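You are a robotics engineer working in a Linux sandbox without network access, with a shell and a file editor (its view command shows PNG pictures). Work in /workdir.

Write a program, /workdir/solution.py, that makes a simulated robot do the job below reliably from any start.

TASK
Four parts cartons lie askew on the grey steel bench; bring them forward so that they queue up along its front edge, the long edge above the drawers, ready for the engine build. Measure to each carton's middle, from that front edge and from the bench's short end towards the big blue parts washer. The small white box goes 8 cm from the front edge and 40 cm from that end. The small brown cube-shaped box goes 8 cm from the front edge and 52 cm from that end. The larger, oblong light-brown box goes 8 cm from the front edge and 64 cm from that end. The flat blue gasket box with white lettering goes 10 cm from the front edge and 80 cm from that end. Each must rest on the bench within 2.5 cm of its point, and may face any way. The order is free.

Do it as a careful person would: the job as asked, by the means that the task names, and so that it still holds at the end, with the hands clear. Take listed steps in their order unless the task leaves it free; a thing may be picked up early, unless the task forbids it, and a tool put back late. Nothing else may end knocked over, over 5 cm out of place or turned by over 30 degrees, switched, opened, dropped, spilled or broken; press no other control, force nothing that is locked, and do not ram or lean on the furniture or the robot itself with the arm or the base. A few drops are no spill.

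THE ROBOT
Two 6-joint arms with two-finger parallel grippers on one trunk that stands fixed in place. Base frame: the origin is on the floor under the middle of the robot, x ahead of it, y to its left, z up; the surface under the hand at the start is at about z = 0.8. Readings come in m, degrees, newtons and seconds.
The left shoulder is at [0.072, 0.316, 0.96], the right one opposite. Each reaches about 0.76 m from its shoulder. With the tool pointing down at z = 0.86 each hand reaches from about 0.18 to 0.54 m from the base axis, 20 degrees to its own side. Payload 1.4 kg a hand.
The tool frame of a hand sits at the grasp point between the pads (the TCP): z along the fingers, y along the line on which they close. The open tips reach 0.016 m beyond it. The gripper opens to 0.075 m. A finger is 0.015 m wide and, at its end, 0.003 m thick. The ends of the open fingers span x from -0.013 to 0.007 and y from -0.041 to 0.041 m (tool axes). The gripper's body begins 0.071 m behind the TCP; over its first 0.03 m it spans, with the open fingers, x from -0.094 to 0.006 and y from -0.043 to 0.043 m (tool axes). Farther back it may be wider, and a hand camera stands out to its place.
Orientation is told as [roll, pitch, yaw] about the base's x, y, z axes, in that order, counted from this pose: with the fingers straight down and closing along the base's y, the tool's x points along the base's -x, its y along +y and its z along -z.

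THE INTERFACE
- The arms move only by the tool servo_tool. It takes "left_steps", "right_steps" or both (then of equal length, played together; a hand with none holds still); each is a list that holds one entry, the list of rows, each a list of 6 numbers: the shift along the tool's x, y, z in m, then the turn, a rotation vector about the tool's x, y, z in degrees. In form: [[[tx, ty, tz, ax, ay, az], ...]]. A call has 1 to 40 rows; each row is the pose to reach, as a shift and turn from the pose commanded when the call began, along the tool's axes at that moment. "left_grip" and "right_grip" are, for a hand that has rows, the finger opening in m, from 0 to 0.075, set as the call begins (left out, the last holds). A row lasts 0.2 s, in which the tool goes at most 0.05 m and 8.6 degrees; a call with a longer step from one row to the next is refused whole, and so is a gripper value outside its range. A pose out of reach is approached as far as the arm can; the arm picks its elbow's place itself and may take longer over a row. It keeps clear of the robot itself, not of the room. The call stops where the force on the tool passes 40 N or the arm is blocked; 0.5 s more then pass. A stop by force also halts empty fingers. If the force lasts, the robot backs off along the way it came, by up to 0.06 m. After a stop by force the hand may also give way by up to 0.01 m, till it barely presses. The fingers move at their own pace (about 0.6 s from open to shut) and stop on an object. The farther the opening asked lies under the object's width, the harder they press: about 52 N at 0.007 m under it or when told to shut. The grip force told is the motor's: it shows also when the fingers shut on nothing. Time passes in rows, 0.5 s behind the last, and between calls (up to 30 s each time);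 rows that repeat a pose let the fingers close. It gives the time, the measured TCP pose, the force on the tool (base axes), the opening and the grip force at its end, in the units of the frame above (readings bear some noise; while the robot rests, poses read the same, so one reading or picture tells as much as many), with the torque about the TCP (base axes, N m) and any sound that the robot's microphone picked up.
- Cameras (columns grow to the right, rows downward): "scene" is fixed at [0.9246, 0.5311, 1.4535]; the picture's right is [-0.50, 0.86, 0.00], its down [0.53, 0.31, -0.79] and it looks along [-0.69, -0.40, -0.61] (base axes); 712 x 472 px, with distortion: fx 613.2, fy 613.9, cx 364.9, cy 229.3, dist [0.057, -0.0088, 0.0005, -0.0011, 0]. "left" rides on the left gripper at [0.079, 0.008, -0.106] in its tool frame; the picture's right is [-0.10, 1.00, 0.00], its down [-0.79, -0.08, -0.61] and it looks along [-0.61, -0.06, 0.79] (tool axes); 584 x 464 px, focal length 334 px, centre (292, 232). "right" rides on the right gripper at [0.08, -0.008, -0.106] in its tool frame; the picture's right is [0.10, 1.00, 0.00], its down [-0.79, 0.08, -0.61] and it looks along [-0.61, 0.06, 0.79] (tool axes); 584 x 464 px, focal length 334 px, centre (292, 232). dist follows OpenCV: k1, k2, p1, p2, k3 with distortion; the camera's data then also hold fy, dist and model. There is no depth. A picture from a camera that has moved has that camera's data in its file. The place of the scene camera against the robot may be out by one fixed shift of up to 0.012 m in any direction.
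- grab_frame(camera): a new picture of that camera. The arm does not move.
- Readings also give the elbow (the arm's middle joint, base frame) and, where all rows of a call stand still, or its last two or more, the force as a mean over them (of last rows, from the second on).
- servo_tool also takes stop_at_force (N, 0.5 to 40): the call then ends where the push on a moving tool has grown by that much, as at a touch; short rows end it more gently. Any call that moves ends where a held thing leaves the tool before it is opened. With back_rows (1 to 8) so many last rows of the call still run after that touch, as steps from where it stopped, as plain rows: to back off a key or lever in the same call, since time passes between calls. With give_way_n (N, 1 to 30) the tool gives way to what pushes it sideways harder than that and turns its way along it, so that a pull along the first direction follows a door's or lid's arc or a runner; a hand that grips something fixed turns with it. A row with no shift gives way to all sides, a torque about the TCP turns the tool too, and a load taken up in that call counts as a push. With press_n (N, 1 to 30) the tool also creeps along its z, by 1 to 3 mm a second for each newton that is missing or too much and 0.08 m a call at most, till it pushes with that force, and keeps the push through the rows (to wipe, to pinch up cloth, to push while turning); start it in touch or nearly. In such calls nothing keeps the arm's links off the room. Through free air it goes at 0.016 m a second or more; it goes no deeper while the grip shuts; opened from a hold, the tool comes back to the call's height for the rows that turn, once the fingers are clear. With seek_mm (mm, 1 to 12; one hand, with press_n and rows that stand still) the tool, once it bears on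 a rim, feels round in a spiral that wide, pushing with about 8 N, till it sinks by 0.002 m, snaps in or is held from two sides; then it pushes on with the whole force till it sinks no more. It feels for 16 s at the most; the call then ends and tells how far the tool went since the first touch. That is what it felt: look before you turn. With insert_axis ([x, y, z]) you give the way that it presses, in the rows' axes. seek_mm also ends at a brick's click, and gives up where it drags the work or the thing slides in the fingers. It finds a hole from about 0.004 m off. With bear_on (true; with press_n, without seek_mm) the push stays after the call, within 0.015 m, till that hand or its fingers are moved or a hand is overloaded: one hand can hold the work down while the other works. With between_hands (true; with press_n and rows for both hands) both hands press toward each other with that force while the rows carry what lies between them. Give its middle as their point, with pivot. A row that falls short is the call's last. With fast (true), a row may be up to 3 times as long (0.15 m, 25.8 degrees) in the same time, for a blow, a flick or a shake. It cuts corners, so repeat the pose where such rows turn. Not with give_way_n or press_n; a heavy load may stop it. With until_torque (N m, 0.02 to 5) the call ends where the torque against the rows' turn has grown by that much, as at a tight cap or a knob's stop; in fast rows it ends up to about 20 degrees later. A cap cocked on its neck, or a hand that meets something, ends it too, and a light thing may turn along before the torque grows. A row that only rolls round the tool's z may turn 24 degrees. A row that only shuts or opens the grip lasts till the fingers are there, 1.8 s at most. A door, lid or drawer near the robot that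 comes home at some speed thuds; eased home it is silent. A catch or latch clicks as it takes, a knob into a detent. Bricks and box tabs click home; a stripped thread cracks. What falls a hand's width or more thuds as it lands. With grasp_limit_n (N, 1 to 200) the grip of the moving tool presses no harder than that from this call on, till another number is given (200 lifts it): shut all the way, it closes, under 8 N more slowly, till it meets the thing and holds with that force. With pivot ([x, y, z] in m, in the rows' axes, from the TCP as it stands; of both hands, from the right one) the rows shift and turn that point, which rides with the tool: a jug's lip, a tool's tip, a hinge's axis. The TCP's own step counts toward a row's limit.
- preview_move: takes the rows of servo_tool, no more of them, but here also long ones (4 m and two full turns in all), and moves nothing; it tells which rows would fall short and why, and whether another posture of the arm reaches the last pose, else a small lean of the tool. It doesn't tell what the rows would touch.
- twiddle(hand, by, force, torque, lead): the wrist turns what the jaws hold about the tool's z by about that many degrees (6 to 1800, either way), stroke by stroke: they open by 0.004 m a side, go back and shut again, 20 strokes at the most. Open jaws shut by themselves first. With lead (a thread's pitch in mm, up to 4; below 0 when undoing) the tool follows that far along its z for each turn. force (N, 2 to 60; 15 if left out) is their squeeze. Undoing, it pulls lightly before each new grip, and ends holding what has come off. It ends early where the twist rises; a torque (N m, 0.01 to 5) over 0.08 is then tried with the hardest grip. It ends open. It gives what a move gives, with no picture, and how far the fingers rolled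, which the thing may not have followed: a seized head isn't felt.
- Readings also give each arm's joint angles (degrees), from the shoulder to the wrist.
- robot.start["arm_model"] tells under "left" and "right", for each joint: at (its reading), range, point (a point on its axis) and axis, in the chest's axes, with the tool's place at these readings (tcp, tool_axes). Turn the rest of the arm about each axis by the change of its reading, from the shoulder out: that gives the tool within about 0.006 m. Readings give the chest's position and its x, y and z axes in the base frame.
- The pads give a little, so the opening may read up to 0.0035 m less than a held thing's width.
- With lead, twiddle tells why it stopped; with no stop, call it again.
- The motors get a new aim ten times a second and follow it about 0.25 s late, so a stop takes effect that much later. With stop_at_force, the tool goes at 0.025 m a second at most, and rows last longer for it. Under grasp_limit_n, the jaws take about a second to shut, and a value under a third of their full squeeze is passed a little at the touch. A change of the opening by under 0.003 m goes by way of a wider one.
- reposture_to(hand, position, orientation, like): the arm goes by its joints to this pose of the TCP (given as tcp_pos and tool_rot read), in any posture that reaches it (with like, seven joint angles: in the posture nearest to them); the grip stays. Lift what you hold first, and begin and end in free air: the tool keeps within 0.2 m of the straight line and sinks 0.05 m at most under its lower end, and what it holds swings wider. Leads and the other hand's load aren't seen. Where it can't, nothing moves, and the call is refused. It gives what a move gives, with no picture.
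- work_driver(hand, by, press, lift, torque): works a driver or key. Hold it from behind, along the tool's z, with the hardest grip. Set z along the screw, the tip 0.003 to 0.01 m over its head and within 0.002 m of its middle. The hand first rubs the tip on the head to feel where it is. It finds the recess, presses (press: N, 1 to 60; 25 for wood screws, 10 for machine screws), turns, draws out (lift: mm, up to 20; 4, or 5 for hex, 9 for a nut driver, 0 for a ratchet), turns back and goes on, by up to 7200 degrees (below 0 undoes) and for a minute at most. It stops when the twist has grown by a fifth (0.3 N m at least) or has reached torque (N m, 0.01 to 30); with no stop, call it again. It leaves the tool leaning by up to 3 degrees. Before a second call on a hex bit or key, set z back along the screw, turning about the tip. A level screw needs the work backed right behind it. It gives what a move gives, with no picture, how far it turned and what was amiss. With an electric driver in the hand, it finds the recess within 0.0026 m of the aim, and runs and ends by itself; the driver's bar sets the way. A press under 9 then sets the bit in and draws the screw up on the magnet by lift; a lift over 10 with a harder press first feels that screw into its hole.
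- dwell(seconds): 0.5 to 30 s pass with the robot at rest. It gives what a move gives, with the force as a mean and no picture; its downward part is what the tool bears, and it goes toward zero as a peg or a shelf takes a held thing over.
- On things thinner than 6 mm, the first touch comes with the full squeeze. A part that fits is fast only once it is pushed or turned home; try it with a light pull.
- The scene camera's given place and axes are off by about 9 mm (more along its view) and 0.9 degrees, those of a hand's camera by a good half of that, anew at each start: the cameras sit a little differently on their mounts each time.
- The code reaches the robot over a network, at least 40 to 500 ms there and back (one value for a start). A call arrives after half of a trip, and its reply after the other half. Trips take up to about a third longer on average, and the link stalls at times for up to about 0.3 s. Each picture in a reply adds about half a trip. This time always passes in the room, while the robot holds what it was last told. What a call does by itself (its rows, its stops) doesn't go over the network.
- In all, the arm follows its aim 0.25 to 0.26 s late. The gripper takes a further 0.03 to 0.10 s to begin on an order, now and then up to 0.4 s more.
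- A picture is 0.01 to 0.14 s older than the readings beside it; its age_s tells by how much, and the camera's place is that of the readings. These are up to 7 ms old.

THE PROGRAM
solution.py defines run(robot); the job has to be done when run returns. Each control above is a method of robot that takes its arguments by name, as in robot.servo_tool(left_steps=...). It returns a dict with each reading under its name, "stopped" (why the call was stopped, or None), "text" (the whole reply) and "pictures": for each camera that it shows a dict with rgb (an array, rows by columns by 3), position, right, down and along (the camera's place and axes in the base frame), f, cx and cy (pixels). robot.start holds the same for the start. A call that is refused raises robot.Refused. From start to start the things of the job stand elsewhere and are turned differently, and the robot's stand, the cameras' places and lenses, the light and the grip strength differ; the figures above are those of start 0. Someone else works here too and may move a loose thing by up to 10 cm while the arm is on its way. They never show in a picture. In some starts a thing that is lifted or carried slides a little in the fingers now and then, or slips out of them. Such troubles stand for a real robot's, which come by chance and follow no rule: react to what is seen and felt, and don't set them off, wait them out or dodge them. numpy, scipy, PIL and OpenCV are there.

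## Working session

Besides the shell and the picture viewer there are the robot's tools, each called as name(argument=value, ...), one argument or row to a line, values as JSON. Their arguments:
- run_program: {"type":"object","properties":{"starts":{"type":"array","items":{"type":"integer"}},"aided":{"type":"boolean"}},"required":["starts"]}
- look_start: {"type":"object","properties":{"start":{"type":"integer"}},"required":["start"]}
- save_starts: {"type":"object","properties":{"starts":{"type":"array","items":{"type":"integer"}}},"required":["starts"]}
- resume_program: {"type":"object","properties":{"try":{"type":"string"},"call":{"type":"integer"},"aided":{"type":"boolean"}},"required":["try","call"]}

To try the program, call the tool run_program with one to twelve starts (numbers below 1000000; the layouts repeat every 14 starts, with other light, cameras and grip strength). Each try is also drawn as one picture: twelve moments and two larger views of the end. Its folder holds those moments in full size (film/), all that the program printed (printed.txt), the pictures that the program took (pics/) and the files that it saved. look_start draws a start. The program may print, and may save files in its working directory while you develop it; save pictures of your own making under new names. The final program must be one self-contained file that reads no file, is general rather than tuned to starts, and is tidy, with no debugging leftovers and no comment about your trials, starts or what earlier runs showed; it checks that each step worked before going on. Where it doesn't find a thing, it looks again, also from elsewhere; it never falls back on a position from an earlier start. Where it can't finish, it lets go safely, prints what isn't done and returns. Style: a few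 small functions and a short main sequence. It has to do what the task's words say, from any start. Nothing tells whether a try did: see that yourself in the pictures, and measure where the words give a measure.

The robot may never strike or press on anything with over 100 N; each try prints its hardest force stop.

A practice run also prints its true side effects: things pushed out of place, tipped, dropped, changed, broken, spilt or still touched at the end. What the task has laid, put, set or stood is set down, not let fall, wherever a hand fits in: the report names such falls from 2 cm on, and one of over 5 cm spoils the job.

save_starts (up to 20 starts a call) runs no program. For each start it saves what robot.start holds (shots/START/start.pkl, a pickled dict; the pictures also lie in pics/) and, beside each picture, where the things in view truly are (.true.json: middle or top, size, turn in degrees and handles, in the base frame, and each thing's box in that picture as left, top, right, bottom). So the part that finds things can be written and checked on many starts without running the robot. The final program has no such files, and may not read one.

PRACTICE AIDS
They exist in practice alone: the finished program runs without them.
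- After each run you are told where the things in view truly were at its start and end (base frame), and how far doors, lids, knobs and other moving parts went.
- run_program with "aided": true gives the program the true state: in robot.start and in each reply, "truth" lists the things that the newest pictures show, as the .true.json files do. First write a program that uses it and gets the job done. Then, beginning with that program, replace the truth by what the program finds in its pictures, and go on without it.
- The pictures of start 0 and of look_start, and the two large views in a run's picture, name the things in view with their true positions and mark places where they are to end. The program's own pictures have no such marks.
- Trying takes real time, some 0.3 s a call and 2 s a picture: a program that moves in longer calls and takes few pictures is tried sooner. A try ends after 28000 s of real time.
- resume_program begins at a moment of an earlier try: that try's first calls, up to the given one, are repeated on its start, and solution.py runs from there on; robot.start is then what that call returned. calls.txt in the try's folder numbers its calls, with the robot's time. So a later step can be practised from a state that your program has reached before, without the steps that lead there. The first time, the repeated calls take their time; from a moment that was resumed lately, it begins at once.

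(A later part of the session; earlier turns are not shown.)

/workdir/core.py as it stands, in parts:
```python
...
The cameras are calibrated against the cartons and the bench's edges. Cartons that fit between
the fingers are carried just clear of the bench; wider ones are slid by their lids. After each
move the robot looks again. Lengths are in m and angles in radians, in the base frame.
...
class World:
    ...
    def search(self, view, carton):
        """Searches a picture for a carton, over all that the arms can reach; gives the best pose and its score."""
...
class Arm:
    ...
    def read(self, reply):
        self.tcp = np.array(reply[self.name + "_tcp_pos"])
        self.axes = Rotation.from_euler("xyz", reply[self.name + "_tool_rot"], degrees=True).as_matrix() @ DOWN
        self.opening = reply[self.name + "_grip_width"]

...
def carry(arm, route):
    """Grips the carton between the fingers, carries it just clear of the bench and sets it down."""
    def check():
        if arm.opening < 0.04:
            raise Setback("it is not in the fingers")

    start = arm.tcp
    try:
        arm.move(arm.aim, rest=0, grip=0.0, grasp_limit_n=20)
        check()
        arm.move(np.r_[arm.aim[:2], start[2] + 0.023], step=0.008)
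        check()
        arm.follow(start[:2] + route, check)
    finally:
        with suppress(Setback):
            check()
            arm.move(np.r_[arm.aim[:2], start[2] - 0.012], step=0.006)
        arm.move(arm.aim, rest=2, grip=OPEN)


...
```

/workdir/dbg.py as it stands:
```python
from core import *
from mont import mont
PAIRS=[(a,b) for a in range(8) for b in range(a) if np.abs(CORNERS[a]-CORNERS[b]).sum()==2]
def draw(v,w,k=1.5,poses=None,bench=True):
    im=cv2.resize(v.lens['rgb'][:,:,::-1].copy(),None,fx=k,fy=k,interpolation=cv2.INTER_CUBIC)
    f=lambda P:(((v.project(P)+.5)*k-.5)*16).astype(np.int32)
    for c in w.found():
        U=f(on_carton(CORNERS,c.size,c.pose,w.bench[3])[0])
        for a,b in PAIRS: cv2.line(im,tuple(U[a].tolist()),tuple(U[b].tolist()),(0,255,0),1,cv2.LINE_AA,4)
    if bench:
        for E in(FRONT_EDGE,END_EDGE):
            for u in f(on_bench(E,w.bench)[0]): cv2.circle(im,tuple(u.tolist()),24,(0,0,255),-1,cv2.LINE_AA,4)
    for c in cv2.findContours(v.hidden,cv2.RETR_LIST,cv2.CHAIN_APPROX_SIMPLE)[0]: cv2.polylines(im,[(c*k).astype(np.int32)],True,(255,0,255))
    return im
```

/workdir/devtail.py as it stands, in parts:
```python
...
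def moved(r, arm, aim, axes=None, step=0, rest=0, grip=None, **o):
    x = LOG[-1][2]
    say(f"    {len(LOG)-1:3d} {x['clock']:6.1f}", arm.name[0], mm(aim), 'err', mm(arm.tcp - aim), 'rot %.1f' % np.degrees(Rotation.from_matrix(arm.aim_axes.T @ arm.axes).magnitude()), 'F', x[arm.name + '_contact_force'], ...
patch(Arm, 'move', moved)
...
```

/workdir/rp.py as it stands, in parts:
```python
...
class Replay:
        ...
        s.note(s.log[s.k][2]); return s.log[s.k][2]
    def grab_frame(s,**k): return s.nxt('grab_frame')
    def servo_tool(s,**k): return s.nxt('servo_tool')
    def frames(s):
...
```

```bash
cd /workdir; export OMP_NUM_THREADS=1 OPENBLAS_NUM_THREADS=1; cat > audit.py <<'E'
from rp import *
import re
for d in sys.argv[1:]:
    r=Replay(d); L=r.log; out=[]; last={t['name']:t for t in L[0][2]['truth']}
    det=open(d+'/detail.txt').read().split('\n')
    F=0; notes=set(); touched=False; zmin=2
    for i,(kind,k,x) in enumerate(L):
        if kind=='servo_tool':
            h='left' if 'left_steps' in k else 'right'
            F=max(F,np.linalg.norm(x[h+'_contact_force'])) if x[h+'_tcp_pos'][2]<.9 else F
            if k.get('press_n') or k.get('grasp_limit_n'): touched=True
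            if x['stopped']: notes.add(f"{i}:STOP {x['stopped'][:60]}")
            for w in ('out of reach','thud','sound','clear of'):
                if w in x['text']: notes.add(f'{i}:{w}')
        if kind=='grab_frame':
            mv=[]
            for t in x['truth']:
                if t['name'] in last and 'centre' in t:
                    dd=np.linalg.norm(np.subtract(t['centre'],last[t['name']]['centre']))
                    if dd>.0025: mv.append((t['name'][:7],round(dd*1000)))
                    if t.get('tilt',0)>1: notes.add(f"{i}:tilt {t['name']} {t['tilt']}")
                last[t['name']]=t
            if mv and (not touched or len(mv)>1): out.append((i,'T' if touched else 'free',mv))
            touched=False
    # grip widths while carrying
    g=[float(m.group(1)) for l in det for m in [re.search(r' g (0\.\d+)',l)] if m and ' P ' not in l]
    sw=re.findall(r'sweeps (\d+)','\n'.join(det))[-1]
    print(d[5:],'plans',sum(l.startswith('PLAN') for l in det),'setb',sum('SETBACK' in l for l in det),'sweeps',sw,'F %.0f'%F,out,sorted(notes))
E
python audit.py runs/012_*; python - <<'E'
import pickle
L=pickle.load(open('/workdir/runs/012_start12/log.pkl','rb'))
print([x for k,_,x in L if k=='servo_tool'][30]['text'])
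E
grep -h '^  hand' runs/012_*/detail.txt | awk '{print $2}' | sort | head -8 | xargs; grep -h SURVEY runs/012_*/detail.txt | cut -c1-100
```

```text
012_start10 plans 6 setb 1 sweeps 1 F 14 [(19, 'free', [('socket', 75)]), (20, 'free', [('socket', 75), ('socket', 75)]), (36, 'free', [('seal bo', 59), ('main be', 94)]), (37, 'free', [('main be', 94), ('main be', 94)]), (44, 'free', [('main be', 94), ('main be', 94)]), (45, 'free', [('main be', 94), ('main be', 94)]), (64, 'free', [('main be', 94), ('main be', 94)]), (65, 'free', [('main be', 94), ('main be', 94)]), (83, 'free', [('main be', 94), ('socket', 328)]), (84, 'free', [('main be', 94), ('main be', 94)]), (101, 'free', [('main be', 94), ('main be', 94)]), (102, 'free', [('main be', 94), ('main be', 94)])] ['101:tilt paste brush 3', '102:tilt paste brush 3', '37:tilt paste brush 3', '37:tilt rod cap 28', '37:tilt rod nut 28', '44:tilt paste brush 3', '45:tilt paste brush 3', '64:tilt paste brush 3', '65:tilt paste brush 3', '83:tilt paste brush 3', '83:tilt rod nut 28', '84:tilt paste brush 3', '84:tilt rod nut 28']
012_start11 plans 5 setb 0 sweeps 3 F 15 [(31, 'free', [('main be', 94)]), (32, 'free', [('main be', 94), ('main be', 94)]), (61, 'free', [('socket', 75), ('socket', 280), ('socket', 50)]), (62, 'free', [('socket', 352), ('socket', 75), ('socket', 280), ('socket', 50)]), (78, 'free', [('main be', 94), ('main be', 94), ('rod nut', 74)]), (79, 'free', [('main be', 94), ('main be', 94), ('rod nut', 74), ('rod nut', 74)]), (97, 'free', [('main be', 94), ('rod nut', 74)]), (98, 'free', [('main be', 94), ('main be', 94)]), (114, 'free', [('main be', 94), ('main be', 94)]), (115, 'free', [('main be', 94), ('main be', 94)])] ['114:tilt paste brush 3', '115:tilt paste brush 3', '31:tilt paste brush 3', '32:tilt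 paste brush 3', '78:tilt paste brush 3', '78:tilt rod nut 28', '79:tilt paste brush 3', '79:tilt rod cap 28', '79:tilt rod nut 28', '97:tilt paste brush 3', '97:tilt rod nut 28', '98:tilt paste brush 3', '98:tilt rod nut 28']
012_start12 plans 6 setb 1 sweeps 1 F 13 [(19, 'free', [('socket', 75), ('socket', 280), ('socket', 50)]), (20, 'free', [('socket', 352), ('socket', 75), ('socket', 280), ('socket', 50)]), (37, 'free', [('main be', 94)]), (38, 'free', [('main be', 94), ('main be', 94)]), (55, 'free', [('dowel b', 98), ('main be', 94), ('main be', 94)]), (56, 'free', [('main be', 94), ('main be', 94)]), (63, 'free', [('main be', 94), ('socket', 50)]), (64, 'free', [('main be', 94), ('main be', 94), ('socket', 50), ('socket', 50)]), (83, 'free', [('main be', 94)]), (84, 'free', [('main be', 94), ('main be', 94)]), (101, 'free', [('main be', 94), ('socket', 50)]), (102, 'free', [('main be', 94), ('main be', 94)])] ['101:tilt paste brush 3', '102:tilt paste brush 3', '37:tilt paste brush 3', '38:tilt paste brush 3', '38:tilt rod cap 28', '38:tilt rod nut 28', '55:tilt paste brush 3', '56:tilt paste brush 3', '63:tilt paste brush 3', '64:tilt paste brush 3', '83:tilt paste brush 3', '84:tilt paste brush 3']
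012_start13 plans 6 setb 1 sweeps 1 F 13 [(19, 'free', [('main be', 94)]), (20, 'free', [('main be', 94), ('main be', 94)]), (38, 'free', [('main be', 94), ('main be', 94)]), (39, 'free', [('main be', 94), ('main be', 94)]), (58, 'free', [('main be', 94), ('socket', 50)]), (59, 'free', [('main be', 94), ('socket', 50), ('main be', 94), ('socket', 50)]), (76, 'free', [('main be', 94), ('main be', 94), ('socket', 50)]), (77, 'free', [('main be', 94), ('main be', 94)]), (90, 'free', [('gasket ', 77), ('socket', 352), ('socket', 75), ('socket', 280), ('socket', 50)]), (91, 'free', [('socket', 352), ('socket', 75), ('socket', 280), ('socket', 50)]), (98, 'free', [('socket', 50), ('socket', 50), ('socket', 352), ('socket', 75)]), (99, 'free', [('socket', 280), ('socket', 50), ('socket', 352), ('socket', 75)])] ['20:tilt paste brush 3', '20:tilt rod cap 28', '20:tilt rod nut 28', '38:tilt paste brush 3', '38:tilt rod cap 28', '39:tilt paste brush 3', '39:tilt rod cap 28', '58:tilt paste brush 3', '59:tilt paste brush 3', '76:tilt paste brush 3', '77:tilt paste brush 3']
012_start15 plans 5 setb 0 sweeps 1 F 13 [(19, 'free', [('main be', 94)]), (20, 'free', [('main be', 94), ('main be', 94)]), (37, 'free', [('main be', 94), ('main be', 94)]), (38, 'free', [('main be', 94), ('main be', 94)]), (55, 'free', [('main be', 94), ('socket', 50)]), (56, 'free', [('main be', 94), ('socket', 50), ('main be', 94), ('socket', 50)]), (71, 'free', [('socket', 307), ('socket', 307), ('socket', 280), ('socket', 328)]), (72, 'free', [('socket', 352), ('socket', 307), ('socket', 280), ('socket', 328)]), (87, 'free', [('main be', 94), ('main be', 94)]), (88, 'free', [('main be', 94), ('main be', 94)])] ['20:tilt paste brush 3', '20:tilt rod cap 28', '37:tilt paste brush 3', '37:tilt rod cap 28', '37:tilt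 rod nut 28', '38:tilt paste brush 3', '38:tilt rod cap 28', '38:tilt rod nut 28', '55:tilt paste brush 3', '56:tilt paste brush 3', '87:tilt paste brush 3', '88:tilt paste brush 3']
012_start4 plans 5 setb 0 sweeps 1 F 11 [(19, 'free', [('socket', 307), ('socket', 280), ('socket', 328)]), (20, 'free', [('socket', 352), ('socket', 307), ('socket', 280), ('socket', 328)]), (35, 'free', [('main be', 94)]), (36, 'free', [('main be', 94), ('main be', 94)]), (54, 'free', [('main be', 94), ('rod nut', 74)]), (55, 'free', [('main be', 94), ('main be', 94)]), (73, 'free', [('main be', 94), ('main be', 94), ('socket', 50)]), (74, 'free', [('main be', 94), ('main be', 94), ('socket', 50), ('socket', 50)]), (95, 'free', [('main be', 94), ('main be', 94)]), (96, 'free', [('main be', 94), ('main be', 94)])] ['36:tilt paste brush 3', '36:tilt rod nut 28', '54:tilt paste brush 3', '54:tilt rod nut 28', '55:tilt paste brush 3', '55:tilt rod cap 28', '55:tilt rod nut 28', '73:tilt paste brush 3', '74:tilt paste brush 3', '95:tilt paste brush 3', '96:tilt paste brush 3']
012_start5 plans 6 setb 1 sweeps 3 F 11 [(19, 'free', [('gasket ', 52), ('socket', 75), ('socket', 280), ('socket', 50)]), (20, 'free', [('socket', 352), ('socket', 75), ('socket', 280), ('socket', 50)]), (27, 'free', [('main be', 94)]), (28, 'free', [('main be', 94), ('main be', 94)]), (45, 'free', [('main be', 94)]), (46, 'free', [('main be', 94), ('main be', 94)]), (61, 'free', [('main be', 94)]), (62, 'free', [('main be', 94), ('main be', 94)]), (80, 'free', [('main be', 94)]), (81, 'free', [('main be', 94), ('main be', 94)]), (106, 'free', [('socket', 352), ('socket', 307), ('socket', 280), ('socket', 328)]), (107, 'free', [('socket', 352), ('socket', 307), ('socket', 280), ('socket', 328)])] ['126:tilt paste brush 3',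 '27:tilt paste brush 3', '28:tilt paste brush 3', '45:tilt paste brush 3', '46:tilt paste brush 3', '46:tilt rod nut 28', '61:tilt paste brush 3', '61:tilt rod nut 28', '62:tilt paste brush 3', '62:tilt rod cap 28', '62:tilt rod nut 28', '80:tilt paste brush 3', '81:tilt paste brush 3', '97:tilt paste brush 3', '9:tilt paste brush 3']
012_start6 plans 5 setb 0 sweeps 1 F 10 [(19, 'free', [('main be', 94)]), (20, 'free', [('main be', 94), ('main be', 94)]), (38, 'free', [('main be', 94), ('main be', 94)]), (39, 'free', [('main be', 94), ('main be', 94)]), (57, 'free', [('main be', 94), ('socket', 50)]), (58, 'free', [('main be', 94), ('socket', 50), ('main be', 94), ('socket', 50)]), (72, 'free', [('main be', 94), ('main be', 94)]), (73, 'free', [('main be', 94), ('main be', 94)]), (86, 'free', [('socket', 280)])] ['20:tilt paste brush 3', '20:tilt rod nut 28', '38:tilt paste brush 3', '39:tilt paste brush 3', '57:tilt paste brush 3', '58:tilt paste brush 3', '72:tilt paste brush 3', '73:tilt paste brush 3']
012_start8 plans 6 setb 1 sweeps 1 F 12 [(19, 'free', [('gasket ', 92)]), (27, 'free', [('main be', 94)]), (28, 'free', [('main be', 94), ('main be', 94)]), (44, 'free', [('main be', 94)]), (45, 'free', [('main be', 94), ('main be', 94)]), (63, 'free', [('main be', 94), ('main be', 94)]), (64, 'free', [('main be', 94), ('main be', 94)]), (96, 'free', [('main be', 94)]), (97, 'free', [('main be', 94), ('main be', 94)])] ['28:tilt paste brush 3', '44:tilt paste brush 3', '45:tilt paste brush 3', '63:tilt paste brush 3', '64:tilt paste brush 3', '96:tilt paste brush 3', '97:tilt paste brush 3']
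012_start9 plans 6 setb 1 sweeps 1 F 14 [(19, 'free', [('socket', 50)]), (20, 'free', [('socket', 50), ('socket', 50)]), (34, 'free', [('main be', 94)]), (35, 'free', [('main be', 94), ('main be', 94)]), (54, 'free', [('dowel b', 58), ('main be', 94), ('main be', 94)]), (55, 'free', [('main be', 94), ('main be', 94)]), (62, 'free', [('main be', 94), ('socket', 50)]), (63, 'free', [('main be', 94), ('main be', 94)]), (83, 'free', [('main be', 94)]), (84, 'free', [('main be', 94), ('main be', 94)]), (103, 'free', [('main be', 94)]), (104, 'free', [('main be', 94), ('main be', 94)])] ['103:tilt paste brush 3', '104:tilt paste brush 3', '35:tilt paste brush 3', '35:tilt rod cap 28', '54:tilt paste brush 3', '55:tilt paste brush 3', '62:tilt paste brush 3', '63:tilt paste brush 3', '63:tilt rod nut 28', '83:tilt paste brush 3', '84:tilt paste brush 3']
clock: 96.1
left_tcp_pos: [0.5526, 0.1954, 0.8455]
left_tool_rot: [-1.6, -17.2, -8.2]
left_contact_force: [-3.8, 0.8, -0.5]
left_mean force: [-2.04, 1.01, 0.6]
left_moment: [0.0, -0.04, 0.01]
left_grip_width: 0.0496
left_gripper_force: 16.6
left_joint angles: [11.5, 50.9, 0.0, 61.6, 50.2, 89.4, 3.2]
left_elbow: [0.2812, 0.2558, 1.1265]
right_tcp_pos: [0.1395, -0.4995, 1.0033]
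right_tool_rot: [-1.3, -0.6, -46.2]
right_contact_force: [-1.0, 1.7, -1.7]
right_mean force: [-0.61, 1.92, -1.28]
right_moment: [-0.04, 0.0, 0.0]
right_grip_width: 0.0749
right_gripper_force: 0.1
right_joint angles: [-63.9, -4.2, 0.0, 103.2, 80.0, 91.0, -17.7]
right_elbow: [0.0592, -0.3005, 1.2239]
left joints allow a turn about the tool's z of: [120.0, -110.0]
chest position: [-0.0001, 0.0001, 0.9601]
chest axes: [[1.0, 0.0, 0.0], [0.0, 1.0, 0.0], [0.0, 0.0, 1.0]]
0.60 0.62 0.62 0.66 0.67 0.67 0.68 0.68
SURVEY [ 0.3027  0.7004 -0.0033  0.8005] [-1, 0, -3, 3, 21, -2]
SURVEY [2.998e-01 7.015e-01 5.000e-04 7.999e-01] [-2, 7, 7, 14, 21, 2]
SURVEY [0.3473 0.7006 0.0055 0.8018] [16, 5, -11, 3, 22, -5]
SURVEY [ 0.3104  0.6954 -0.0112  0.7982] [6, -4, -12, -8, 9, 6]
SURVEY [ 0.305   0.6499 -0.0061  0.798 ] [2, -3, 3, -1, -5, -5]
SURVEY [0.3017 0.6459 0.0023 0.7994] [11, 0, -10, 4, 2, -1]
SURVEY [0.2487 0.6495 0.0022 0.8011] [4, 2, -1, -11, 1, 0]
SURVEY [0.3467 0.6542 0.0039 0.7993] [15, -3, 15, 15, 15, -8]
SURVEY [0.2937 0.7015 0.012  0.8003] [-9, 4, -17, -5, -9, -1]
SURVEY [0.3536 0.6487 0.0015 0.7986] [-11, -24, -20, 1, 10, 5]
```

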